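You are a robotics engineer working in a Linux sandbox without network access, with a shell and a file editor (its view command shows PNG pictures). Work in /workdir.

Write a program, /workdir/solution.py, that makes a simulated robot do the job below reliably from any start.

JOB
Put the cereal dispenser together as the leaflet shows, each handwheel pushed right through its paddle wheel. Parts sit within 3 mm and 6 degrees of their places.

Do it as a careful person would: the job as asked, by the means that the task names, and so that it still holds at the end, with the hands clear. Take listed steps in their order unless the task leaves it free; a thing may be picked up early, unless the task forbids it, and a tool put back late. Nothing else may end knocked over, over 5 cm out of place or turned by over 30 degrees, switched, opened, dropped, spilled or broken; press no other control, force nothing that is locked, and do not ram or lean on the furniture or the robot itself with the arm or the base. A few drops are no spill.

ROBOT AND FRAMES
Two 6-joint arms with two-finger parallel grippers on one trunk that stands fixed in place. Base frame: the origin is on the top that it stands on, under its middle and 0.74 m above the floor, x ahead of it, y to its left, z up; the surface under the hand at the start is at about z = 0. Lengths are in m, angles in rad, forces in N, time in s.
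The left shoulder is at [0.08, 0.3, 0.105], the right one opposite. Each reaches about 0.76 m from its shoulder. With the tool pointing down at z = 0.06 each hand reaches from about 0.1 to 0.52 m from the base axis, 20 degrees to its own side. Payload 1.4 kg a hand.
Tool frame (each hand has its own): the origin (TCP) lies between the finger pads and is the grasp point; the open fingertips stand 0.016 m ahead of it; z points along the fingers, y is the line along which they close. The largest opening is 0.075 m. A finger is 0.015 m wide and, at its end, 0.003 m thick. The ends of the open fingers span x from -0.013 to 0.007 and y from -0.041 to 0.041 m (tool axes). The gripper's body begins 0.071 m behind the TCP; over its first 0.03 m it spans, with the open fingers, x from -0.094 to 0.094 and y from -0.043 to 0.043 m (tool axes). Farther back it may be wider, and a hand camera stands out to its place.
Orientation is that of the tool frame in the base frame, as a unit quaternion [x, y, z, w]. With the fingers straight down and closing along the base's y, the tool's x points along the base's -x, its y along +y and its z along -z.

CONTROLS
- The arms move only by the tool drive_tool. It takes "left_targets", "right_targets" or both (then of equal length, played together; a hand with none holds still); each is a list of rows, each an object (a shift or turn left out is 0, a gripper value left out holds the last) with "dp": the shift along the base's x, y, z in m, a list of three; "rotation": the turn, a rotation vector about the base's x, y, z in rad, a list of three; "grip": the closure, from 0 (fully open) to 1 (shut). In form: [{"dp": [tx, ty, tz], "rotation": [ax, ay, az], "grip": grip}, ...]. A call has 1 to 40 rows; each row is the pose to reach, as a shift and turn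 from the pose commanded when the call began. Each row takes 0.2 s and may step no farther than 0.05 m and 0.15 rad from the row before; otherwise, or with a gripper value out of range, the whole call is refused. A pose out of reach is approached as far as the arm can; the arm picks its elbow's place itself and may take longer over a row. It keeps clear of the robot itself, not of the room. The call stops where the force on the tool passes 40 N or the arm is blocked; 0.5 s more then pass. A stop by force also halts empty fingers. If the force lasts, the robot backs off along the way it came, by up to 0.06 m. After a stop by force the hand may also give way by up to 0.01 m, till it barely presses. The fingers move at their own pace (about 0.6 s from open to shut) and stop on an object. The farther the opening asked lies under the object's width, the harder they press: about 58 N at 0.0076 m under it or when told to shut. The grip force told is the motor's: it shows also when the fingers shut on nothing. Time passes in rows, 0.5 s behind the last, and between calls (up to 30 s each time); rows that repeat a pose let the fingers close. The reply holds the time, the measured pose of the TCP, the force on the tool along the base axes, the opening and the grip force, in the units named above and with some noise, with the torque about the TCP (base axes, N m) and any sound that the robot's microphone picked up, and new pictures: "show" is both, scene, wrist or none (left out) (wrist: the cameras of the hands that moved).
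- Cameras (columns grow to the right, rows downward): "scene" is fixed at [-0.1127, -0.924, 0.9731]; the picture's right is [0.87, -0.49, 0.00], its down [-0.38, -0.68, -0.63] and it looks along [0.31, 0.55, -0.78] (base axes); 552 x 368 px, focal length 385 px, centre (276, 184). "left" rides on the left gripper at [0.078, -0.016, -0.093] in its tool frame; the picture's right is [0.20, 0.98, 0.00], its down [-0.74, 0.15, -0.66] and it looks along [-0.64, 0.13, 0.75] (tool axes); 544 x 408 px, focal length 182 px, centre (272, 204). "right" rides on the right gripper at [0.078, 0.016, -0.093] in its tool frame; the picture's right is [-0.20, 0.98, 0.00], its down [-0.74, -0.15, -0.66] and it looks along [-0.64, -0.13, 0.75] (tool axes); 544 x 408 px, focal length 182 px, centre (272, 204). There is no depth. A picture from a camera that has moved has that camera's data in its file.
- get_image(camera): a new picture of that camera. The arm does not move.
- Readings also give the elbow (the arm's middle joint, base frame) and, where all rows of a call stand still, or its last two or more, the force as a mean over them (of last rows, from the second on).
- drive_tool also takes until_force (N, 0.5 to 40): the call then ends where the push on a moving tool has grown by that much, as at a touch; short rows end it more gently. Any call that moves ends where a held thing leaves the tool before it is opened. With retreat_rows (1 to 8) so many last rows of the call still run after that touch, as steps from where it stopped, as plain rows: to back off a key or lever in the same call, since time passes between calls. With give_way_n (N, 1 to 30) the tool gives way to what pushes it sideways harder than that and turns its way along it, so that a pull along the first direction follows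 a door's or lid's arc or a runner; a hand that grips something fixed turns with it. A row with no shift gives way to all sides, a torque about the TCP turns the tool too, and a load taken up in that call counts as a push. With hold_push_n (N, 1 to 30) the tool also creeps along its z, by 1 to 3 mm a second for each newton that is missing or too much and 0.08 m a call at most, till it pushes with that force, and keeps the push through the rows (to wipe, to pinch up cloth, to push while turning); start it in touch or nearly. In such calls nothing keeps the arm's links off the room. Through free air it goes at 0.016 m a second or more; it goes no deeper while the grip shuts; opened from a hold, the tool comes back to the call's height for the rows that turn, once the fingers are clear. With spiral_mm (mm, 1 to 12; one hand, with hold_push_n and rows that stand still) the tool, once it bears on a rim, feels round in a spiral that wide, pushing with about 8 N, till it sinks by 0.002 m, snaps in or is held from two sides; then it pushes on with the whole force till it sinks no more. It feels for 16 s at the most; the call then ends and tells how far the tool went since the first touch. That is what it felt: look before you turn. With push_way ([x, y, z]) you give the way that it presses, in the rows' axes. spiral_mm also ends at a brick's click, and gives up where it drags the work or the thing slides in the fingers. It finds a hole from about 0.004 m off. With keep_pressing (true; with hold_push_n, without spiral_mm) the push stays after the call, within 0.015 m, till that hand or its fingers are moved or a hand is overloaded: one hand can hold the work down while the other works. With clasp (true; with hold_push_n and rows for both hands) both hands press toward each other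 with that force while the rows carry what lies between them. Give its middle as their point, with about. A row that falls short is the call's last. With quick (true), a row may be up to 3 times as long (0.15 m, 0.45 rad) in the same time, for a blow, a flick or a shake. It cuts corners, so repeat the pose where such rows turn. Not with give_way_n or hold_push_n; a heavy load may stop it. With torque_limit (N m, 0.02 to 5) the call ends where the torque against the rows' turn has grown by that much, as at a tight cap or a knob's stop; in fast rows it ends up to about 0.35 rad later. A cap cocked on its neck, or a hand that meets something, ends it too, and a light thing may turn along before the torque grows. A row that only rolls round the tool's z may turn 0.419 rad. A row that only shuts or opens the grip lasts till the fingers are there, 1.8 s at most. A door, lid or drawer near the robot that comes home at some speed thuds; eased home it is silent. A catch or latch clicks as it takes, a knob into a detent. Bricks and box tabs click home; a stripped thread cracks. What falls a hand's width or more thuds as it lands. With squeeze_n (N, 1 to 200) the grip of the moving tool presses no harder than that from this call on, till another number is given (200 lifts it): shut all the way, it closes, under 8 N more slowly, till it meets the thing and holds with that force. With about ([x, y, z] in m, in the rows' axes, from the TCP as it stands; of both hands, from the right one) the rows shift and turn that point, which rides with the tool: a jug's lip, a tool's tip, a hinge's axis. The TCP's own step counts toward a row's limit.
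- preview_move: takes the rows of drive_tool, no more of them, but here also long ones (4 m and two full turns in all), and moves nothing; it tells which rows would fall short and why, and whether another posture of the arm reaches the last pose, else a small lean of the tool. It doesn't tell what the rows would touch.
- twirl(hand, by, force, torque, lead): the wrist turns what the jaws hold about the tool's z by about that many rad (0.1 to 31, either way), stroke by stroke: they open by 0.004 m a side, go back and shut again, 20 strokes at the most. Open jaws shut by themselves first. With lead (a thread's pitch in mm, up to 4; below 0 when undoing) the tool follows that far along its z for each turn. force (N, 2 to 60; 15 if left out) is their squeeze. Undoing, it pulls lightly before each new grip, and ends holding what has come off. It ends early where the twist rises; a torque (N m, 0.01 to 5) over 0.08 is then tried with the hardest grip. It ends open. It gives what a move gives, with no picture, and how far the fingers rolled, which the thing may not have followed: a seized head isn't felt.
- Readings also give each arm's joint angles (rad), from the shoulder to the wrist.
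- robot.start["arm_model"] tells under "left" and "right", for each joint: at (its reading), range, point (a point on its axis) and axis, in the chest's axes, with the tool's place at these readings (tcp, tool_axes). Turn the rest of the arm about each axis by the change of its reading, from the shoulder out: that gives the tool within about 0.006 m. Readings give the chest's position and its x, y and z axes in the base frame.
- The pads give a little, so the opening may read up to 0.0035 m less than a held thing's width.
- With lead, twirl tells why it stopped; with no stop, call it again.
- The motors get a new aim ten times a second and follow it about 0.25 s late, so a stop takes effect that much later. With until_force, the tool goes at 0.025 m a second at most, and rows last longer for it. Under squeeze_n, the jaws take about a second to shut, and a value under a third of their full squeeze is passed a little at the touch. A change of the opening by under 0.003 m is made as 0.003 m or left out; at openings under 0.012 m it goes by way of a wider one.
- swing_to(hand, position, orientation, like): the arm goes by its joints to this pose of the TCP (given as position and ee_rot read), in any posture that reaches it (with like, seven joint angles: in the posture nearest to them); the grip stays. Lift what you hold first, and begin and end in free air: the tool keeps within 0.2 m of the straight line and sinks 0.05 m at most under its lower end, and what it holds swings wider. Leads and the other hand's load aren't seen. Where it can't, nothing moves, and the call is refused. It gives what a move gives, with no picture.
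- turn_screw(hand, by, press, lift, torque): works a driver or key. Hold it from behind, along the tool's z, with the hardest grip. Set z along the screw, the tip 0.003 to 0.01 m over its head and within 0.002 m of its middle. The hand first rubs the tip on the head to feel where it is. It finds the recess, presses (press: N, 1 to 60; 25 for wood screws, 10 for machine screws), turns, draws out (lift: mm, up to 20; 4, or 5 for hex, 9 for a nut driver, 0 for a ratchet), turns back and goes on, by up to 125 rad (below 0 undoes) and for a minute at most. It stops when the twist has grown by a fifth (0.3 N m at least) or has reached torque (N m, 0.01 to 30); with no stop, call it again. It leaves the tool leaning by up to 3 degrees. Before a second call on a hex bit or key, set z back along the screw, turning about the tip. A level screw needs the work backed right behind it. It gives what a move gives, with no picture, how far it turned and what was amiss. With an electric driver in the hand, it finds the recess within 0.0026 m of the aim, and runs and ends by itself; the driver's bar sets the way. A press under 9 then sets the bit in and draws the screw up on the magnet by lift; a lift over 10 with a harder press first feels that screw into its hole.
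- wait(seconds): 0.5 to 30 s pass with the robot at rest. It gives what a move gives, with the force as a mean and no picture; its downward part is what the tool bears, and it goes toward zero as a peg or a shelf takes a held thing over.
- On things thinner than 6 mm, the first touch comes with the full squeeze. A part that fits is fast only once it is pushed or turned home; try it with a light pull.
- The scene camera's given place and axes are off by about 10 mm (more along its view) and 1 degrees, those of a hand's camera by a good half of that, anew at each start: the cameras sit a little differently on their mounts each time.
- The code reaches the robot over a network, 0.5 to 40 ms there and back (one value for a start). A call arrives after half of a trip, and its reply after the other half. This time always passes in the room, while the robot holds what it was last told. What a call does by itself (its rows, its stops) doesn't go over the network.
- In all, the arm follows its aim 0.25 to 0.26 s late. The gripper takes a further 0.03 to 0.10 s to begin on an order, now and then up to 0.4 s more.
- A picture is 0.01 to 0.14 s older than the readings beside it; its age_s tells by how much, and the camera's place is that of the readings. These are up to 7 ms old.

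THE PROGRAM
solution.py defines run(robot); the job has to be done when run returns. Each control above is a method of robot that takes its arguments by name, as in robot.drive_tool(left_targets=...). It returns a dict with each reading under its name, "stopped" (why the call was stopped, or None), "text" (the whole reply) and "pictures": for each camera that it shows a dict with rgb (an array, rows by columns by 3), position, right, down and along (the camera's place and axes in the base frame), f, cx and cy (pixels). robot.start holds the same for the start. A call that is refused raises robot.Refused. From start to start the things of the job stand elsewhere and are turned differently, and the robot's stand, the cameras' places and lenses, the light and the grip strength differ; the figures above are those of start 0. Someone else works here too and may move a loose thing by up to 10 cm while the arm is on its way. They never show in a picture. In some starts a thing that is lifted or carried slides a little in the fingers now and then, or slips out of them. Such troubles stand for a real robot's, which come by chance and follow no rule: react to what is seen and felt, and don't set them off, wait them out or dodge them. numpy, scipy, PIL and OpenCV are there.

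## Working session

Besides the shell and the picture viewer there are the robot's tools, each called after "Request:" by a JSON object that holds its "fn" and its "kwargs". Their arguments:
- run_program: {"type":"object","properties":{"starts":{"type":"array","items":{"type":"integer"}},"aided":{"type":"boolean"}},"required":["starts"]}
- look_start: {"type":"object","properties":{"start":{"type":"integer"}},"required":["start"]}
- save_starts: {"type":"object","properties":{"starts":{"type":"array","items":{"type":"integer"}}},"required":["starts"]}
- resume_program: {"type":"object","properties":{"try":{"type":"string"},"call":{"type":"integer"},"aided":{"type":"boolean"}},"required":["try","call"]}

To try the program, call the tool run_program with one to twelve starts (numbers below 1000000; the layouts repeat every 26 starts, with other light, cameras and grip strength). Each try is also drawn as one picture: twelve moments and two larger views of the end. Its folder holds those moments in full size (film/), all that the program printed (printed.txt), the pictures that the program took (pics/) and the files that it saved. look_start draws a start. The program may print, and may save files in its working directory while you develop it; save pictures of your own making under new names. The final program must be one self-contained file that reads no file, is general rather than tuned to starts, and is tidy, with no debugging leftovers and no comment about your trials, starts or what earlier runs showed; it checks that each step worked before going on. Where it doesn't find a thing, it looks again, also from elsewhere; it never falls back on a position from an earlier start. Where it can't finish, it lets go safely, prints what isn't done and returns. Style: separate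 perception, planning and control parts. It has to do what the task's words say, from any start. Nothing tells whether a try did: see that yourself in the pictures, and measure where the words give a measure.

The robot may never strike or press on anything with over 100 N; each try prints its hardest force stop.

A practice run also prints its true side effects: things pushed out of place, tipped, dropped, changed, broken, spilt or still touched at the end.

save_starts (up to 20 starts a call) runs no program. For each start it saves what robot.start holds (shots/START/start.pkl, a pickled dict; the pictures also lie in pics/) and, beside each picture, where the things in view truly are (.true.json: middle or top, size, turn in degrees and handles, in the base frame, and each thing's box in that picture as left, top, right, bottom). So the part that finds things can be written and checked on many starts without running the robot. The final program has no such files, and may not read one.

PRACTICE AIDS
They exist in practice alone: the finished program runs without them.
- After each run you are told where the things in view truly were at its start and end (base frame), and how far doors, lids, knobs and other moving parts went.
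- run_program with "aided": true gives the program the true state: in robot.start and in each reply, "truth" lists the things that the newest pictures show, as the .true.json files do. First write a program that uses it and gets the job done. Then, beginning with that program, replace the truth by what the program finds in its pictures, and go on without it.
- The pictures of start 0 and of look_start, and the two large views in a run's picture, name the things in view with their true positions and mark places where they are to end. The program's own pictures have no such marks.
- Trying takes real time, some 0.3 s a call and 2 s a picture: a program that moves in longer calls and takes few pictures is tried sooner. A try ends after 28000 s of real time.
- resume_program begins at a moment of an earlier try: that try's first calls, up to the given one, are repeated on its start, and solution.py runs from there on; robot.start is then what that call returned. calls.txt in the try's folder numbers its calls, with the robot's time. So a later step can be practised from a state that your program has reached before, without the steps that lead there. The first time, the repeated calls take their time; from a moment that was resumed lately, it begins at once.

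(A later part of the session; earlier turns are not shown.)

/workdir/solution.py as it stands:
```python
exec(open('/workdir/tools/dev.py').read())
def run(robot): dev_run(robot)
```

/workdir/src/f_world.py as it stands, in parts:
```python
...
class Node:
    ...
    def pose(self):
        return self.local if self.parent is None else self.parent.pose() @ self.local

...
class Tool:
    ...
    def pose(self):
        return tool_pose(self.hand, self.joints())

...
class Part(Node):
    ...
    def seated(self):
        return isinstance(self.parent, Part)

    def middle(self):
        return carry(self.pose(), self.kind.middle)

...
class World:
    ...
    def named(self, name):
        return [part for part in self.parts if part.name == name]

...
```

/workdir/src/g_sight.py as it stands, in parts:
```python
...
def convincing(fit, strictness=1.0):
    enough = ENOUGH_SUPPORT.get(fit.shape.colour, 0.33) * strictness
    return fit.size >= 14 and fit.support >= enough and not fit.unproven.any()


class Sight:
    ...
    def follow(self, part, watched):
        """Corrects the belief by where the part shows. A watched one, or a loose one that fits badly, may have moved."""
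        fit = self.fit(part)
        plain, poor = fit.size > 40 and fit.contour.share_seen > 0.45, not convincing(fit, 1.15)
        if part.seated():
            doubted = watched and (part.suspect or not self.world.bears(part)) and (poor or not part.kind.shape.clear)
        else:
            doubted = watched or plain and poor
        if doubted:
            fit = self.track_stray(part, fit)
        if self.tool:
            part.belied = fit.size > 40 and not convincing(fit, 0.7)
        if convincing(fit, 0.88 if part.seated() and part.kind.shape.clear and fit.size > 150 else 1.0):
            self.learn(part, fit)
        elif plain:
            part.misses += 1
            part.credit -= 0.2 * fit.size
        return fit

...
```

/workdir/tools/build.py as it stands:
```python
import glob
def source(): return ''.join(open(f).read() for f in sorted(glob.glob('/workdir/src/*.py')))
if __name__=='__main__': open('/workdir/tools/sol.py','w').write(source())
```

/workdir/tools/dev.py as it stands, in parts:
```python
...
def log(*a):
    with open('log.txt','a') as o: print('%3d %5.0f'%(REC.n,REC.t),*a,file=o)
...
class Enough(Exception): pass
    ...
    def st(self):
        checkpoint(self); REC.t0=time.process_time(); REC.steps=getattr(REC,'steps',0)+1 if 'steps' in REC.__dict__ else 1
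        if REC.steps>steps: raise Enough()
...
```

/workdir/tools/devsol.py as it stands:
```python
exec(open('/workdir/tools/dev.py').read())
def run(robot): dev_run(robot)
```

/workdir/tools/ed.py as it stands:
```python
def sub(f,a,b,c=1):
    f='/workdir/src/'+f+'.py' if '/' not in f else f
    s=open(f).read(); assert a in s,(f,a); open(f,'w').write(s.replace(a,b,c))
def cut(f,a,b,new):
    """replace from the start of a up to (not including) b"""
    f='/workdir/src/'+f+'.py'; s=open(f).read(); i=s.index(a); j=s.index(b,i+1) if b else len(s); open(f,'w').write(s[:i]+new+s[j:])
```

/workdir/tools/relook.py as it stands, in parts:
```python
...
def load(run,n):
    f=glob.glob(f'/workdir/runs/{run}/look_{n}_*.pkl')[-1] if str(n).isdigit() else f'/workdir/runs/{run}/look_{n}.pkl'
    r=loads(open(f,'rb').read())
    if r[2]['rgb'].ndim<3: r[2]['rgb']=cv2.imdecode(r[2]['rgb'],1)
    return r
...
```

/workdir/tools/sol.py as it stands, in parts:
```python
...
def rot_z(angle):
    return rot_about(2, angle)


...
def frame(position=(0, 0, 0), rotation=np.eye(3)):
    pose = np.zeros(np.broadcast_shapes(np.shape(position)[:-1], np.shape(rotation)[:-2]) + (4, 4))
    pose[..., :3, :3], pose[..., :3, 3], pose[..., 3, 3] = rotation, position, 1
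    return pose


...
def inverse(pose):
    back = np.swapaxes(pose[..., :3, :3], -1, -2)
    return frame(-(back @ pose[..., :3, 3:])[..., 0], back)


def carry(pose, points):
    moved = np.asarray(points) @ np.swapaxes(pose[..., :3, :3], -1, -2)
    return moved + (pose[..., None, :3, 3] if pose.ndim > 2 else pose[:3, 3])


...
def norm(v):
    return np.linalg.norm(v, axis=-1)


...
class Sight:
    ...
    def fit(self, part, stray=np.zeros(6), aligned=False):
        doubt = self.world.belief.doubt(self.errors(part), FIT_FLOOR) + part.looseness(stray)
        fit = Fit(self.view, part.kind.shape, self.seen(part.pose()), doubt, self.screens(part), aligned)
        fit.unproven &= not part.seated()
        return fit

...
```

```bash
cd /workdir; export OMP_NUM_THREADS=1 OPENBLAS_NUM_THREADS=1; cat runs/084*/log.txt | cut -c1-170; ls runs/084*/look_* | tail -8;  python3 tools/relook.py 084_start374 287,291,294 1.2
```

```text
273     0 CHECKPOINT 
273     0 MOVE green handwheel right 4.0 seat [-77.  23.  96.  54.  70. -75.] [-20. -32. 116.  75.  86. -10.] plan 2s
277   606  look right  grha 0.62/57
279   611  look right  grha 0.66/73
280   617   glide err [ 0.1  1.5 -0.4] [ 0.  -0.2  0. ] F [-0.5, 0.5, -0.1]
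281   620   glide err [-0.6  0.9 -2.3] [ 0.5  0.1 -0.1] F [-1.4, 3.1, -1.1]
282   622   grip 0 -> 33.4
283   626   glide err [-0.3  1.2 -2.5] [0.5 0.3 0. ] F [-0.2, 0.6, -0.7]
284   626  look right  grha 0.50/49
286   629  look scene 
287   629  look right  st 0.47/340 grha 0.45/49
289   634  look right  st 0.39/117 !grha 0.31/42
290   634  look right  st 0.38/118 !grha 0.31/42
292   640   glide err [-1.1 -0.6  1.1] [-0.3 -0.   0.1] F [-0.3, 1.2, -0.4]
292   640    misfit@64 1.3 0.9 [ 0.7 -0.9  1.1  0.1 -0.3  0.1]
293   642   glide err [-0.1 -0.  -0.4] [0.  0.2 0.2] F [-0.5, 0.4, -1.0]
293   642    misfit@64 0.8 0.2 [-0.1 -0.2 -0.6 -0.2 -0.   0.2]
294   642  look right  !grha 0.33/42
294   642 TROUBLE it does not show how the green handwheel sits in the fingers T [ 58.4 -74.8 156. ] yaw 0 tilt 89 z [0.139, 0.174] bel [0. 1. 2.] st [0.281, -0.296]
295   642  look right  !grha 0.33/42
296   642  look right  !grha 0.33/42
297   642  look scene  !grha 0.55/6
297   642 CHECKPOINT 
runs/084_start374/look_286_scene.pkl
runs/084_start374/look_287_right.pkl
runs/084_start374/look_289_right.pkl
runs/084_start374/look_290_right.pkl
runs/084_start374/look_294_right.pkl
runs/084_start374/look_295_right.pkl
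runs/084_start374/look_296_right.pkl
runs/084_start374/look_297_scene.pkl
287 br 0.53/236 tr 0.61/121 ch 0.54/238 !ch 0.48/5 !grli 0.18/5 pawh 0.47/74 ho 0.40/97 grha 0.45/49 st 0.47/340Traceback (most recent call last):
  File "/workdir/tools/relook.py", line 19, in <module>
    W,s,tried,watched,T=redo(run,n)
                        ~~~~^^^^^^^
  File "/workdir/tools/relook.py", line 9, in redo
    W,cam,pic,watched,T=load(run,n); tried={}; fol=Sight.follow
                        ~~~~^^^^^^^
  File "/workdir/tools/relook.py", line 4, in load
    f=glob.glob(f'/workdir/runs/{run}/look_{n}_*.pkl')[-1] if str(n).isdigit() else f'/workdir/runs/{run}/look_{n}.pkl'
      ~~~~~~~~~~~~~~~~~~~~~~~~~~~~~~~~~~~~~~~~~~~~~~~~^^^^
IndexError: list index out of range
```

```bash
cd /workdir; export OMP_NUM_THREADS=1 OPENBLAS_NUM_THREADS=1; python3 tools/relook.py 084_start374 284,289,294 1.2; cat tools/crop.py
```

```text
284 grli 0.52/48 st 0.37/85 ho 0.46/209 grha 0.50/49
289 br 0.62/159 tr 0.74/52 ch 0.42/60 ch 0.37/112 orha 0.68/53 grli 0.59/64 pawh 0.35/23 !pawh 0.16/34 ho 0.37/256 ho 0.49/75 !grha 0.31/42 st 0.39/117
294 br 0.62/164 tr 0.73/52 ch 0.45/70 ch 0.36/114 orha 0.68/54 orli 0.37/16 grli 0.60/66 pawh 0.45/30 !pawh 0.17/34 st 0.40/127 ho 0.43/266 ho 0.51/80 !grha 0.33/42
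"""crop.py name px run:n ... : raw crops round the nearest part of that name"""
exec(open('/workdir/tools/relook.py').read().split("if __name__")[0])
ims=[]; px=int(sys.argv[2])
for a in sys.argv[3:]:
    run,n=a.split(':'); run=min(glob.glob('/workdir/runs/%s*'%run),key=len).split('/')[-1]
    W,cam,pic,watched,T=load(run,n); C=inverse(W.cameras[cam].pose())
    m=min((carry(C,p.middle()) for p in W.parts if sys.argv[1] in p.name),key=norm); v=View(pic); c=v.pixels(m); r=v.f*0.05/m[2]
    s=px/2/r; M=np.array([[s,0,px/2-s*c[0]],[0,s,px/2-s*c[1]]]); im=cv2.warpAffine(pic['rgb'],M,(px,px),flags=cv2.INTER_CUBIC)[...,::-1].copy()
    cv2.putText(im,a,(4,14),0,.45,(0,255,255)); ims.append(im)
k=int(os.environ.get('COLS',3)); ims+=[0*ims[0]]*(-len(ims)%k)
cv2.imwrite('/workdir/view/a.png',np.vstack([np.hstack(ims[i:i+k]) for i in range(0,len(ims),k)]))
```

View /workdir/view/a.png

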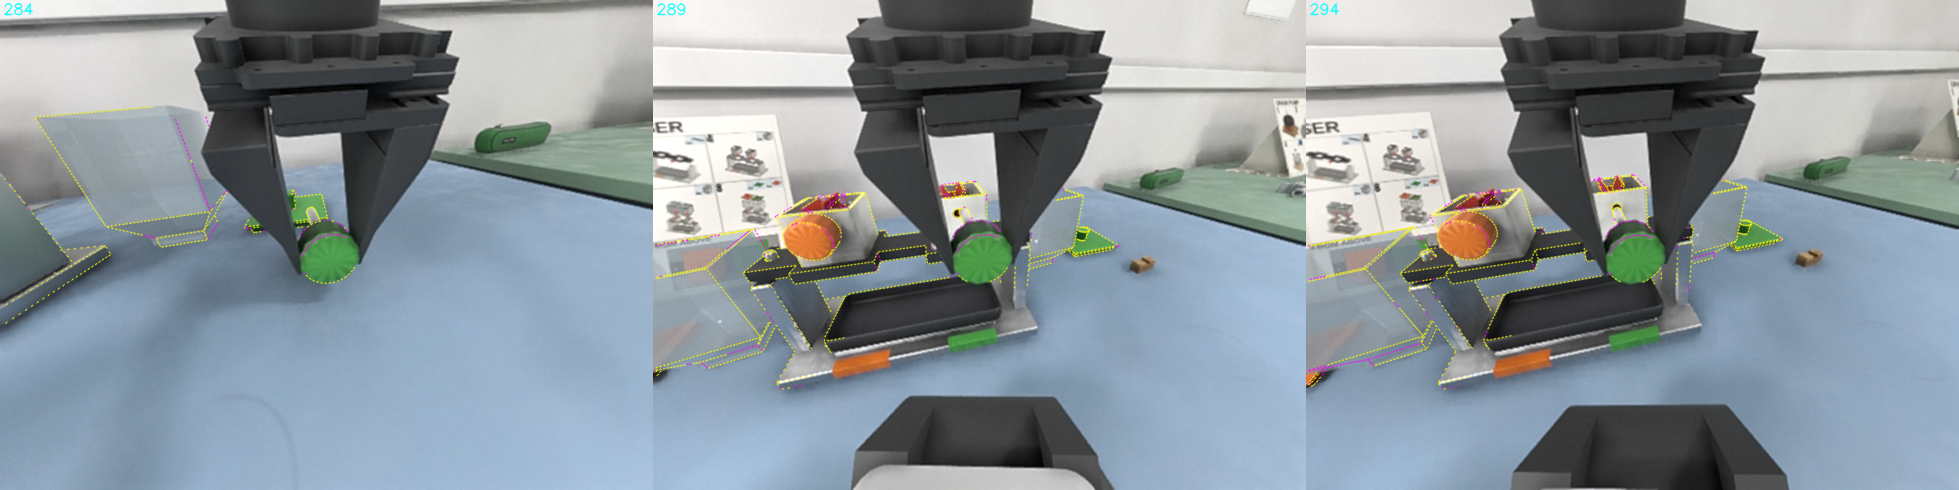

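```bash
cd /workdir; export OMP_NUM_THREADS=1 OPENBLAS_NUM_THREADS=1; cat src/e_fit.py; python3 tools/relook.py 084_start374 294 4; python3 -c "
import cv2; im=cv2.imread('/workdir/view/a.png'); cv2.imwrite('/workdir/view/b.png',im[560:1040,850:1350])"
```

```text
# ======================================================================================
# Perception: pictures and the fitting of shapes to their edges
# ======================================================================================

class View:
    """A picture with its lens, how well each pixel matches each of the parts' colours, and its edges."""

    MARGIN = 64

    def __init__(self, picture):
        self.rgb = np.asarray(picture["rgb"], np.float32)
        self.f, self.centre = picture["f"], np.array([picture["cx"], picture["cy"]]) - 0.5
        self.size = np.array(self.rgb.shape[1::-1])
        axes = np.c_[picture["right"], picture["down"], picture["along"]]
        self.told_pose = frame(picture["position"], Rotation.from_matrix(axes).as_matrix())
        self.image = cv2.GaussianBlur(self.rgb, (0, 0), 0.6)
        self.logs = np.log(cv2.GaussianBlur(self.rgb, (0, 0), 0.9) + 8)
        self.colours = self.match_colours()
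        self.cover_with(np.full(self.rgb.shape[:2], 9.0, np.float32))

    def cover_with(self, depths):
        """Takes the depth of the robot in each pixel; its own gripper is at zero."""
        self.cover, self.free = depths, (depths > 0).astype(np.float32)
        self.fields = {}

    def match_colours(self):
        r, g, b = cv2.split(self.logs)
        blue, light = b - r, (r + g + b) / 3
        top = ((blue > 0.15) & (blue < 0.65) & (g > r) & (g < b + 0.03) & (light > 4.2))[::3, ::3]
        top_blue, top_light = (float(np.median(m[::3, ::3][top])) for m in (blue, light)) if top.sum() > 300 else (0.35, 4.9)
        vivid = ramp(r - np.minimum(g, b), 0.45, 0.75)
        yellowish = ramp((g - b) / np.maximum(r - b, 0.1), 0.2, 0.4)
        neutral = ramp(blue / top_blue, 0.75, 0.45) * ramp(np.maximum(r, g) - b, 0.4, 0.25)
        grey = ramp(np.maximum(np.maximum(r, g), b) - np.minimum(np.minimum(r, g), b), 0.5, 0.35)
        return {"red": vivid * (1 - yellowish),
                "orange": np.maximum(ramp(r - b, 0.7, 1.0), ramp(r - g, 0.24, 0.36) * ramp(r - b, 0.4, 0.55)) * yellowish,
                "green": ramp(g - np.maximum(r, b), 0.15, 0.35),
                "black": ramp(light - top_light, -0.45, -0.75) * grey,
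                "finger": ramp(light - top_light, 0.0, -0.5) * grey,
                "white": neutral * ramp(light - top_light, -0.75, -0.35),
                "steel": neutral,
                "haze": ramp(blue / top_blue, 0.95, 0.7) * ramp(light - top_light, -0.6, -0.3) * grey}

    def field(self, colour):
        """A padded, blurred map of edge directions (as doubled angles) and of the slope of a colour."""
        if "edges" not in self.fields:
            dx, dy = (cv2.Sobel(self.logs, cv2.CV_32F, *d, scale=0.125) for d in ((1, 0), (0, 1)))
            xx, xy, yy = (cv2.transform(m, np.ones((1, 3))) for m in (dx * dx, dx * dy, dy * dy))
            self.fields["edges"] = [m / (xx + yy + 2.5e-4) * self.free for m in (xx - yy, 2 * xy)]
        if colour not in self.fields:
            slopes = [cv2.Sobel(self.colours[colour], cv2.CV_32F, *d, scale=-0.6) * self.free for d in ((1, 0), (0, 1))]
            stack = cv2.GaussianBlur(cv2.merge(self.fields["edges"] + slopes), (0, 0), 1.4)
            self.fields[colour] = cv2.copyMakeBorder(stack, *[self.MARGIN] * 4, cv2.BORDER_CONSTANT)
        return self.fields[colour]

    def pixels(self, points):
        return self.f * points[..., :2] / np.maximum(points[..., 2:], 1e-3) + self.centre

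    def rays(self, pixels):
        slopes = (np.asarray(pixels, float) - self.centre) / self.f
        return np.concatenate([slopes, np.ones_like(slopes[..., :1])], -1)

    @staticmethod
    def sample(image, pixels):
        grid = pixels.astype(np.float32).reshape(len(pixels), -1, 2)
        values = cv2.remap(image, grid, None, cv2.INTER_LINEAR, borderMode=cv2.BORDER_REPLICATE)
        return values if pixels.ndim == 3 else values[:, 0]

    def shows(self, points):
        pixels = self.pixels(points)
        inside = (points[:, 2] > 0.02) & np.all((pixels > 2) & (pixels < self.size - 3), axis=1)
        columns, rows = np.round(pixels[inside]).astype(int).T
        inside[inside] = points[inside, 2] < self.cover[rows, columns]
        return inside

    def paint(self, image, triangles, value):
        """Fills triangles that are given in the camera's axes."""
        for corners in self.pixels(triangles[triangles[..., 2].min(1) > 0.01]):
            cv2.fillConvexPoly(image, np.round(corners).astype(np.int32), value)


class Screen:
    """Tells which points, in the camera's axes, lie behind a shape. A clear one veils other things from within, too."""

    def __init__(self, shape, pose, own=False):
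        corners = carry(pose, shape.triangles)
        crossed = np.cross(corners[:, [1, 2, 0]], corners[:, [2, 0, 1]])
        volume = np.einsum("ij,ij->i", crossed[:, 0], corners[:, 0])
        facing = (np.abs(volume) if shape.clear and not own else -volume) > 1e-12
        self.weights = (crossed[facing] / volume[facing, None, None]).transpose(1, 2, 0).astype(np.float32)
        self.middle = corners.reshape(-1, 3).mean(0)
        self.radius = norm(corners.reshape(-1, 3) - self.middle).max()

    def hides(self, points, slack=0.7 * MM):
        hidden, distance = np.zeros(len(points), bool), norm(points)
        near = (points @ self.middle / distance) ** 2 > self.middle @ self.middle - self.radius ** 2
        if near.any() and self.weights.size:
            a, b, c = (points[near] * (1 - slack / distance[near, None])).astype(np.float32) @ self.weights
            hidden[near] = np.any((np.minimum(np.minimum(a, b), c) >= 0) & (a + b + c > 1), axis=1)
        return hidden


class Contour:
    """Points along the edges of a shape that the camera should see, with the edges found near them."""

    SPACING = 3.0

    def __init__(self, view, shape, pose, screens, most=260):
        self.view, self.shape = view, shape
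        a, b = carry(pose, shape.edges[:, 0]), carry(pose, shape.edges[:, 1])
        left, right = (shape.edges[:, k] @ pose[:3, :3].T for k in (2, 3))
        facing = np.stack([np.sum(n * (a + b), 1) for n in (left, right)])
        outline = facing.prod(0) < 0
        wanted = (outline | ((facing.min(0) < 0) & ~shape.outline_only)) & (np.maximum(a[:, 2], b[:, 2]) > 0.02)
        ends = [np.clip(view.pixels(p), -150, view.size + 150) for p in (a, b)]
        length = norm(ends[0] - ends[1]) * wanted
        spacing = max(self.SPACING, length.sum() / (2.5 * most))
        steps = np.where(length > 0.25 * spacing, np.maximum(np.round(length / spacing), 1), 0).astype(int)
        edge = np.repeat(np.arange(len(a)), steps)
        share = (np.arange(len(edge)) - np.repeat(np.cumsum(steps) - steps, steps) + 0.5) / steps[edge]
        points = a[edge] + share[:, None] * (b - a)[edge]
        own = Screen(shape, pose, own=True)
        unhidden = ~own.hides(points)
        keep = unhidden & view.shows(points)
        plane = np.cross(a, b)
        plane *= np.where(np.sum(plane * (left + right), 1) < 0, -1, 1)[:, None]
        normals = unit(plane[edge, :2])
        both = left + right
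        crest = unit(np.where(outline[:, None], plane, both))
        bevels = shape.bevels[:len(a)]
        rounding = bevels[:, None] * (crest - both / np.maximum(1 + np.sum(left * right, 1), 0.3)[:, None])
        step_out = np.c_[normals, np.zeros(len(edge))] * points[:, 2:] / view.f
        for screen in screens:
            keep[keep] = ~(screen.hides(points[keep]) | screen.hides((points + 2 * step_out)[keep], 3 * MM))
        self.share_seen = keep.sum() / max(unhidden.sum(), 1)
        self.edge, self.points, self.normals = edge[keep], (points + rounding[edge])[keep], normals[keep]
        self.outline, self.directions = outline[self.edge], unit(shape.edges[self.edge, 1] - shape.edges[self.edge, 0])
        self.outer = self.outline & ~own.hides((points + 1.5 * step_out)[keep] * 50)
        vague = (bevels * ~outline)[self.edge] * view.f / self.points[:, 2]
        self.length = np.minimum(length / np.maximum(steps, 1) / self.SPACING, 1.5)[self.edge] / (1 + (vague / 2) ** 2)
        self.pixels = view.pixels(self.points)

    def slopes(self, normals=None):
        """How far each point moves across its edge, in pixels, for a twist in the camera's axes."""
        normals, depth = self.normals if normals is None else normals, self.points[:, 2:]
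        along = np.c_[normals, -np.sum(normals * self.points[:, :2], 1) / depth[:, 0]] * self.view.f / depth
        return np.c_[along, np.cross(self.points, along)]

    def likeness(self, shifts):
        """A rough measure of how well the contour suits the picture at each of these shifts."""
        rows = slice(None, None, max(1, len(self.points) // 80))
        field, (nx, ny) = self.view.field(self.shape.colour), self.normals[rows].T
        spots = np.round(self.pixels[rows]).astype(int) + self.view.MARGIN
        index = (spots @ [1, field.shape[1]])[:, None] + shifts @ [1, field.shape[1]]
        wanted = np.c_[nx * nx - ny * ny, 2 * nx * ny, self.normals[rows] * self.outer[rows, None]]
        total = (field.reshape(-1, 4)[index] @ wanted[:, :, None].astype(np.float32))[..., 0].mean(0)
        return total * self.length.sum()

    def search(self, reach, most=4):
        """Finds the picture's edges near each point, and how well each suits the shape."""
        view, count = self.view, len(self.points)
        offsets = np.arange(-reach - 1.5, reach + 1.6, 0.5)
        grid = self.pixels[:, None] + offsets[:, None] * self.normals[:, None]
        tangent = self.normals[:, None, ::-1] * [1, -1]
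        profile = sum(view.sample(view.image, grid + k * tangent) for k in (-1, 0, 1)) / 3
        order = np.arange(count)
        together = (self.edge[:, None] == self.edge) & (np.abs(order[:, None] - order) <= (4 if self.shape.clear else 1))
        pooled = together.sum(1)
        profile = ((together / pooled[:, None]).astype(np.float32) @ profile.reshape(count, -1)).reshape(profile.shape)
        change, third = profile[:, 2:] - profile[:, :-2], np.full(3, 1 / 3, np.float32)
        strength = np.sqrt(np.maximum(2 * change ** 2 @ third - (change @ third) ** 2, 0))
        floor = (0.9 + 0.006 * profile[:, 2:-2] @ third) * (0.4 + 1.3 / np.sqrt(pooled))[:, None]
        mid, before, after = strength[:, 1:-1], strength[:, :-2], strength[:, 2:]
        ratio = mid / floor
        merit = np.where((mid > before) & (mid >= after), ramp(ratio, 0.6, 1.2) * ratio / (ratio + 1.5), 0)
        place = offsets[2:-2] + 0.25 * (before - after) / np.minimum(before - 2 * mid + after, -1e-6)
        spots, out = grid[:, 2:-2], 1.6 * self.normals[:, None]
        merit *= view.sample(view.free, spots + out) * view.sample(view.free, spots - out)
        colours = np.array(self.shape.edge_colours)[self.edge]
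        for colour in set(colours) & set(view.colours):
            rows = colours == colour
            inner, outer = (view.sample(view.colours[colour], (spots + k * out)[rows]) for k in (-1, 1))
            border = self.outer if colour == self.shape.colour else self.outline
            suits = np.where(border[rows, None], inner * (1 - 0.7 * outer), 0.6 * np.maximum(inner, outer))
            least = {"steel": 0.35, "black": 0.3, "haze": 0.7}.get(colour, 0.1)
            merit[rows] *= least + (1 - least) * suits
        best = np.argsort(-merit, 1)[:, :most]
        self.offsets, self.merits = np.take_along_axis(place, best, 1), np.take_along_axis(merit, best, 1)

    def found(self):
        """For each point, the merit of the edge that lies right on it."""
        return np.max(self.merits * np.exp(-0.5 * (self.offsets / 0.9) ** 2), 1)


def shift_grid(reach, most=12):
    steps = np.unique(np.round(np.linspace(-reach, reach, 2 * int(min(reach / 1.5, most)) + 1))).astype(int)
    return np.stack(np.meshgrid(steps, steps), -1).reshape(-1, 2)


class Fit:
    """Brings a shape's edges onto the picture's.

    The shape is expected at a pose in the camera's axes, and off it by a twist with the covariance
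    doubt. That twist is root @ unknowns, the unknowns being standard normal beforehand.
    """

    def __init__(self, view, shape, expected, doubt, screens, aligned=False):
        self.view, self.shape, self.expected, self.screens = view, shape, expected, screens
        self.root = np.linalg.cholesky(doubt)
        self.unknowns, self.information, self.scatter = np.zeros(6), np.eye(6), np.eye(6)
        self.support = self.size = self.evidence = 0.0
        self.proofs, self.unproven = np.zeros(3), np.zeros(3, bool)
        if self.trace():
            self.slide(aligned)
        if self.trace() and self.blur() > 1.2:
            self.explore()
        for reach, widths in ((4, (1.5, 1.0)), (3, (0.8, 0.6, 0.6))):
            if self.trace():
                self.search(reach)
                self.unknowns = self.climb(self.unknowns[None], widths)[0][0]
        if self.trace():
            self.judge()

    def judge(self):
        """Rates the result. One of the shape's axes is unproven if the edges that run across it are not found."""
        self.contour.search(2, 2)
        found, lengths = self.contour.found(), self.contour.length
        self.size = lengths.sum()
        self.support = found @ lengths / self.size
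        self.evidence = self.size * (self.support - 0.15) - 0.5 * self.unknowns @ self.unknowns
        across = (1 - self.contour.directions ** 2) * lengths[:, None]
        self.proofs = (found - 0.15) @ across
        self.unproven = (across.sum(0) >= 10) & (found @ across < 0.4 * self.support * across.sum(0))

    def likelihood(self):
        """What the picture alone tells of the twist, as an information matrix and vector."""
        back = np.linalg.inv(self.root)
        return back.T @ (self.information - np.eye(6)) @ back, back.T @ self.information @ self.unknowns

    def trace(self):
        self.pose = nudged(self.expected, self.root @ self.unknowns)
        self.contour = Contour(self.view, self.shape, self.pose, self.screens)
        self.twists = adjoint(self.pose) @ self.root
        self.slopes = self.contour.slopes() @ self.twists
        return len(self.slopes) > 5

    def blur(self):
        """How far, in pixels, the edges may still be from where they are traced."""
        return np.percentile(norm(self.slopes @ self.scatter), 80)

    def search(self, reach):
        self.contour.search(reach)
        self.targets = self.contour.offsets + (self.slopes @ self.unknowns)[:, None]

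    def slide(self, aligned):
        """Where the whole contour may lie far off, first finds the shift that suits it."""
        count = len(self.slopes)
        drift = np.array([self.contour.slopes(np.tile(n, (count, 1))).mean(0) for n in np.eye(2)]) @ self.twists
        covariance = drift @ drift.T + 4 * np.eye(2)
        reach = min(3 * np.sqrt(np.linalg.eigvalsh(covariance)[-1]), self.view.MARGIN - 1)
        if reach > 13:
            shifts, weights = shift_grid(3 if aligned else reach, 22), np.linalg.inv(covariance)
            best = shifts[np.argmax(self.contour.likeness(shifts) - 0.5 * np.sum(shifts @ weights * shifts, 1))]
            self.unknowns = drift.T @ weights @ best
            self.scatter = np.linalg.cholesky(np.eye(6) - drift.T @ weights @ drift)

    def weigh(self, tries, width, rows=slice(None)):
        misses = self.targets[rows] - (tries @ self.slopes[rows].T)[..., None]
        return self.contour.merits[rows] * np.exp(-0.5 * (misses / width) ** 2)

    def climb(self, tries, widths):
        for width in widths:
            weights = self.weigh(tries, width)
            weight = weights.max(2) * self.contour.length / max(width, 1.0) ** 2
            targets = self.targets[np.arange(len(self.targets)), weights.argmax(2)]
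            weighted = self.slopes.T * weight[:, None]
            information = weighted @ self.slopes + np.eye(6)
            tries = np.linalg.solve(information, weighted @ targets[..., None])[..., 0]
        self.information = information[0]
        return tries, self.weigh(tries, widths[-1]).max(2) @ self.contour.length - 0.5 * np.sum(tries ** 2, 1)

    def explore(self, draws=500, kept=12):
        blur = self.blur()
        self.search(int(np.clip(2.8 * blur, 4, 30)))
        tries = self.unknowns + np.random.default_rng(0).normal(size=(draws, 6)) @ self.scatter.T
        tries[0] = self.unknowns
        width, rows = float(np.clip(blur / 2.5, 1.2, 4)), slice(None, None, max(1, len(self.slopes) // 70))
        scores = self.weigh(tries, width, rows).max(2) @ self.contour.length[rows]
        scores[0] = np.inf
        tries, scores = self.climb(tries[np.argsort(-scores)[:kept]], np.geomspace(width, 0.8, 6))
        self.unknowns = tries[np.argmax(scores)]
294 br 0.62/164 tr 0.73/52 ch 0.45/70 ch 0.36/114 orha 0.68/54 orli 0.37/16 grli 0.60/66 pawh 0.45/30 !pawh 0.17/34 st 0.40/127 ho 0.43/266 ho 0.51/80 !grha 0.33/42
```

View /workdir/view/b.png

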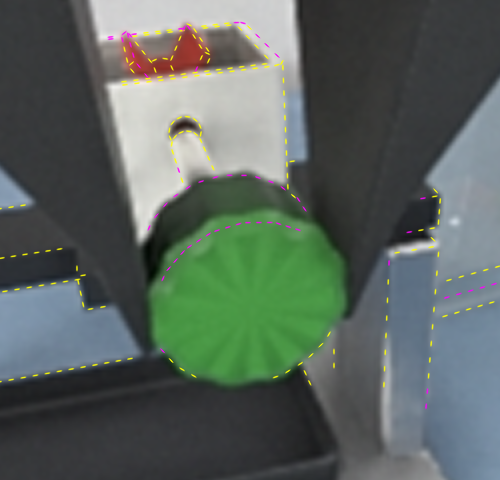

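```bash
cd /workdir; export OMP_NUM_THREADS=1 OPENBLAS_NUM_THREADS=1; cat tools/relook.py | head -16; cat > /tmp/hs.py <<'E'
exec(open('/workdir/tools/relook.py').read().split("if __name__")[0])
import re
for d in sorted(glob.glob('/workdir/runs/06[0-9]*')+glob.glob('/workdir/runs/07*')+glob.glob('/workdir/runs/08*')):
    if not os.path.exists(d+'/log.txt'): continue
    cnt=0
    for l in open(d+'/log.txt'):
        m=re.match(r'\s*(\d+)\s+\d+\s+look (left|right) .*!(\w+) (0\.(2[4-9]|3[0-3]))/(\d+)',l)
        if not m or cnt>3: continue
        try: W,cam,pic,watched,T=load(d.split('/')[-1],int(m[1]))
        except Exception as e: continue
        held=[p for p in W.held() if ''.join(w[:2] for w in p.name.split())==m[3] and p.parent.hand==m[2]]
        if not held or not T: continue
        p=held[0]; st=[t for t in T if 'stand' in t['name']]; c=[t for t in T if TN.get(t['name'])==p.name]
        if not st or not c: continue
        cnt+=1
        S=frame((*st[0]['centre'][:2],0),rot_z(st[0]['yaw']*DEG)); mm=carry(inverse(W.named('stand')[0].pose()),p.middle())
        t=min(c,key=lambda t:norm(carry(inverse(S),np.array(t['centre']))-mm)); e=mm-carry(inverse(S),np.array(t['centre']))
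        print(d[-12:],m[1],m[3],m[4],m[6],'err',(e/MM).round(0),'dist',round(norm(mm[:2]),2),'tilt',t['tilt'],round(np.degrees(np.arccos(np.clip(p.pose()[2,1 if 'wheel' in p.name else 2],-1,1)))))
E
python3 /tmp/hs.py 2>&1 | tail -60
```

```text
"""relook.py run n[,n..] [scale] [box] : redo looks offline and draw them"""
exec(open('/workdir/tools/dev.py').read())
def load(run,n):
    f=glob.glob(f'/workdir/runs/{run}/look_{n}_*.pkl')[-1] if str(n).isdigit() else f'/workdir/runs/{run}/look_{n}.pkl'
    r=loads(open(f,'rb').read())
    if r[2]['rgb'].ndim<3: r[2]['rgb']=cv2.imdecode(r[2]['rgb'],1)
    return r
def redo(run,n):
    W,cam,pic,watched,T=load(run,n); tried={}; fol=Sight.follow
    def fol2(s,part,w):
        f=fol(s,part,w); tried[part]=f; return f
    Sight.follow=fol2; s=Eyes(None,W).study(cam,pic,watched); Sight.follow=fol
    tried.update(s.fits); return W,s,tried,watched,T
if __name__=='__main__':
    run=min(glob.glob('/workdir/runs/%s*'%sys.argv[1]),key=len).split('/')[-1]; ims=[]
    sc=float(sys.argv[3]) if len(sys.argv)>3 else 1
060_start320 484 grli 0.32 223 err [-0.  1.  1.] dist 0.06 tilt 0 1
060_start320 485 grli 0.32 223 err [-0.  1.  0.] dist 0.06 tilt 0 0
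060_start323 269 ch 0.29 34 err [-0. -0.  1.] dist 0.21 tilt 0 1
060_start324 234 ch 0.32 71 err [-3. -0.  0.] dist 0.24 tilt 1 1
060_start325 416 pawh 0.31 169 err [ 1. -0.  0.] dist 0.06 tilt 90 90
060_start325 418 pawh 0.30 142 err [0. 0. 0.] dist 0.06 tilt 91 90
069_start321 552 grli 0.33 208 err [0. 1. 1.] dist 0.06 tilt 0 0
069_start321 555 grli 0.32 209 err [-1. -0.  0.] dist 0.06 tilt 0 0
069_start321 556 grli 0.32 209 err [-1. -0.  0.] dist 0.06 tilt 0 1
069_start325 387 pawh 0.24 143 err [-0.  2.  1.] dist 0.06 tilt 87 90
069_start325 631 grli 0.27 176 err [-1.  3. -1.] dist 0.06 tilt 0 0
069_start325 632 grli 0.27 177 err [-1.  3. -1.] dist 0.06 tilt 0 0
069_start328 500 grli 0.33 212 err [ 0. -1.  1.] dist 0.06 tilt 0 0
069_start328 501 grli 0.33 212 err [-1. -1.  0.] dist 0.06 tilt 0 0
069_start330 532 grli 0.33 280 err [-1.  0.  0.] dist 0.06 tilt 1 0
069_start330 533 grli 0.33 281 err [-1.  1. -1.] dist 0.06 tilt 1 0
069_start331 493 grli 0.30 196 err [1. 1. 1.] dist 0.06 tilt 0 0
069_start331 494 grli 0.30 196 err [1. 2. 0.] dist 0.06 tilt 0 0
069_start335 242 ch 0.31 359 err [ 2. -1.  0.] dist 0.06 tilt 1 0
069_start335 247 ch 0.30 356 err [ 1. -0.  1.] dist 0.06 tilt 2 2
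069_start335 250 ch 0.30 356 err [ 1. -1.  2.] dist 0.06 tilt 1 1
069_start335 252 ch 0.29 342 err [ 1. -0.  3.] dist 0.06 tilt 1 1
070_start339 628 grli 0.27 236 err [-0.  0.  1.] dist 0.06 tilt 0 0
070_start339 629 grli 0.27 236 err [-0. -0.  1.] dist 0.06 tilt 0 0
070_start343 275 pawh 0.30 45 err [1. 1. 1.] dist 0.06 tilt 91 90
070_start343 379 grha 0.31 41 err [ 0. -0. -1.] dist 0.13 tilt 88 91
070_start343 519 orli 0.32 195 err [ 1. -1.  2.] dist 0.06 tilt 0 0
070_start343 520 orli 0.32 195 err [ 1. -1.  1.] dist 0.06 tilt 0 1
070_start345 66 ho 0.26 481 err [ 5. -5.  8.] dist 0.31 tilt 2 1
070_start345 67 ho 0.25 481 err [ 5. -5.  8.] dist 0.31 tilt 2 1
070_start345 71 ho 0.27 490 err [ 4. -6.  8.] dist 0.3 tilt 2 1
070_start345 72 ho 0.27 490 err [ 5. -6.  7.] dist 0.3 tilt 2 1
070_start346 481 grli 0.32 233 err [0. 1. 1.] dist 0.06 tilt 0 0
070_start346 482 grli 0.32 234 err [1. 0. 0.] dist 0.06 tilt 0 0
071_start358 263 pawh 0.33 53 err [ 1.  1. -0.] dist 0.06 tilt 91 90
073_start363 38 st 0.31 616 err [-0. -0.  2.] dist 0.0 tilt 0 1
073_start363 147 ch 0.28 81 err [-1.  1.  1.] dist 0.24 tilt 1 1
073_start363 247 pawh 0.33 208 err [ 0. -2. -0.] dist 0.07 tilt 87 88
073_start363 251 pawh 0.29 169 err [ 0.  0. -1.] dist 0.06 tilt 91 91
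073_start365 152 ch 0.32 52 err [-0. -1.  0.] dist 0.2 tilt 0 0
073_start369 250 pawh 0.30 51 err [-1.  1.  1.] dist 0.06 tilt 90 90
073_start369 339 orha 0.26 26 err [-4.  3.  3.] dist 0.06 tilt 90 91
073_start369 341 orha 0.27 28 err [-5.  4.  3.] dist 0.06 tilt 89 91
073_start369 418 ch 0.28 138 err [-2. -2. -3.] dist 0.1 tilt 90 91
082_start369 322 orha 0.27 24 err [-0.  1.  1.] dist 0.06 tilt 90 91
082_start369 346 grha 0.32 45 err [-1.  1. -1.] dist 0.11 tilt 88 91
082_start369 347 grha 0.32 45 err [-0. -0.  0.] dist 0.11 tilt 88 91
083_start371 484 grli 0.32 229 err [ 2. -1.  1.] dist 0.06 tilt 1 0
083_start371 485 grli 0.32 229 err [ 2. -1.  0.] dist 0.06 tilt 1 0
083_start372 512 grli 0.32 240 err [ 1. -1.  1.] dist 0.06 tilt 0 0
083_start372 513 grli 0.32 240 err [ 1. -2.  0.] dist 0.06 tilt 0 1
083_start380 227 ch 0.33 53 err [ 1. -0. -1.] dist 0.26 tilt 0 1
083_start381 305 ch 0.32 208 err [ 1. -1. -1.] dist 0.06 tilt 4 0
083_start381 326 pawh 0.27 135 err [ 1. -1. -0.] dist 0.06 tilt 90 90
083_start381 328 pawh 0.30 134 err [ 1. -1.  1.] dist 0.06 tilt 90 90
083_start381 510 orli 0.32 195 err [-1.  0.  0.] dist 0.06 tilt 0 0
084_start374 289 grha 0.31 42 err [-2.  2. -1.] dist 0.1 tilt 90 91
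084_start374 290 grha 0.31 42 err [1. 2. 1.] dist 0.1 tilt 90 90
084_start374 294 grha 0.33 42 err [1. 1. 2.] dist 0.09 tilt 89 91
084_start374 295 grha 0.33 42 err [0. 1. 2.] dist 0.09 tilt 89 91
```

```bash
cd /workdir; export OMP_NUM_THREADS=1 OPENBLAS_NUM_THREADS=1; cat > /tmp/e.py <<'E'
exec(open('/workdir/tools/ed.py').read())
sub('g_sight','''        if convincing(fit, 0.88 if part.seated() and part.kind.shape.clear and fit.size > 150 else 1.0):
''','''        bound_there = part.seated() and fit.size > 150 if part.kind.shape.clear else part.held()
        if convincing(fit, 0.88 if bound_there else 1.0):
''')
E
python3 /tmp/e.py; python3 tools/build.py; tools/rs 083_start374 273 1
```

```text
(no output)
```

Request:
{"fn": "resume_program", "kwargs": {"try": "083_start374", "call": 273, "aided": true}}

```text
start 374: the program ran to its end; ended at 668 s after 34 calls; force stops 0; side effects: none; picture: runs/085_start374/film.png
truly, at the start (base frame, m): dispenser stand middle [0.281, -0.296, 0.065], turned -99.0 degrees; crumb tray middle [0.199, -0.778, 0.01], turned 1.0 degrees; dispenser bridge middle [0.236, 0.173, 0.006], turned -8.0 degrees; dispenser chute middle [0.205, -0.094, 0.033], turned -95.0 degrees; paddle wheel middle [0.174, -0.014, 0.019], turned -92.0 degrees; orange handwheel middle [0.217, 0.062, 0.017], turned -90.0 degrees; cereal hopper middle [0.332, -0.08, 0.065], turned -87.0 degrees; orange hopper lid middle [0.347, 0.04, 0.016], turned -86.0 degrees; dispenser chute middle [0.112, -0.474, 0.033], turned -74.0 degrees; paddle wheel middle [0.156, -0.579, 0.019], turned -93.0 degrees; green handwheel middle [0.217, -0.662, 0.017], turned -90.0 degrees; cereal hopper middle [0.347, -0.515, 0.065], turned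 -90.0 degrees; green hopper lid middle [0.361, -0.64, 0.016], turned -96.0 degrees; dispenser leaflet middle [0.586, 0.094, 0.133], turned -93.0 degrees; card deck middle [0.585, 0.62, 0.01], turned -83.0 degrees
truly, at the end (base frame, m): dispenser stand middle [0.281, -0.296, 0.065], turned -99.0 degrees; crumb tray middle [0.28, -0.297, 0.026], turned -99.0 degrees; dispenser bridge middle [0.281, -0.296, 0.116], turned 81.0 degrees; dispenser chute middle [0.292, -0.236, 0.139], turned -99.0 degrees; paddle wheel middle [0.292, -0.236, 0.157], turned -98.0 degrees; orange handwheel middle [0.281, -0.235, 0.157], turned -103.0 degrees; cereal hopper middle [0.332, -0.08, 0.065], turned -87.0 degrees; orange hopper lid middle [0.347, 0.04, 0.016], turned -86.0 degrees; dispenser chute middle [0.273, -0.355, 0.139], turned -99.0 degrees; paddle wheel middle [0.273, -0.354, 0.157], turned -99.0 degrees; green handwheel middle [0.262, -0.352, 0.157], turned -99.0 degrees; cereal hopper middle [0.347, -0.515, 0.065], turned -90.0 degrees; green hopper lid middle [0.361, -0.64, 0.016], turned -96.0 degrees
```

```bash
cd /workdir; grep "MOVE\|FEED\|circle\|DONE\|TROUBLE\|verify" runs/085*/log.txt | cut -c1-200; cp tools/devsol.py solution.py
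```

```text
273     0 MOVE green handwheel right 4.0 seat [-77.  23.  96.  54.  70. -75.] [-20. -32. 116.  75.  86. -10.] plan 1s
293   643   circle 11 F [-1.5, -1.8, -1.7]
294   643  FEED to 54 aside [0 0 1] -> 54.0 tilt 0.9 true 54.5 cht 0 hwt 90 z 157 x 0.7
296   646  FEED to 47 aside [0 0 1] -> 48.6 tilt 1.2 true 49.6 cht 0 hwt 90 z 158 x -0.1
298   653  FEED to 0 aside [0 0 1] -> 0.6 tilt 0.5 true 0.9 cht 0 hwt 89 z 157 x -0.2
307   668   verify grha True 0.13
307   668   DONE green handwheel [-0.3 -0.2 -0.1  0.  -0.5 -0.4] T [ 58.3 -10.  157. ] yaw 0 tilt 91 z [0.139, 0.175] bel [1. 0. 0.] st [0.281, -0.296]
```

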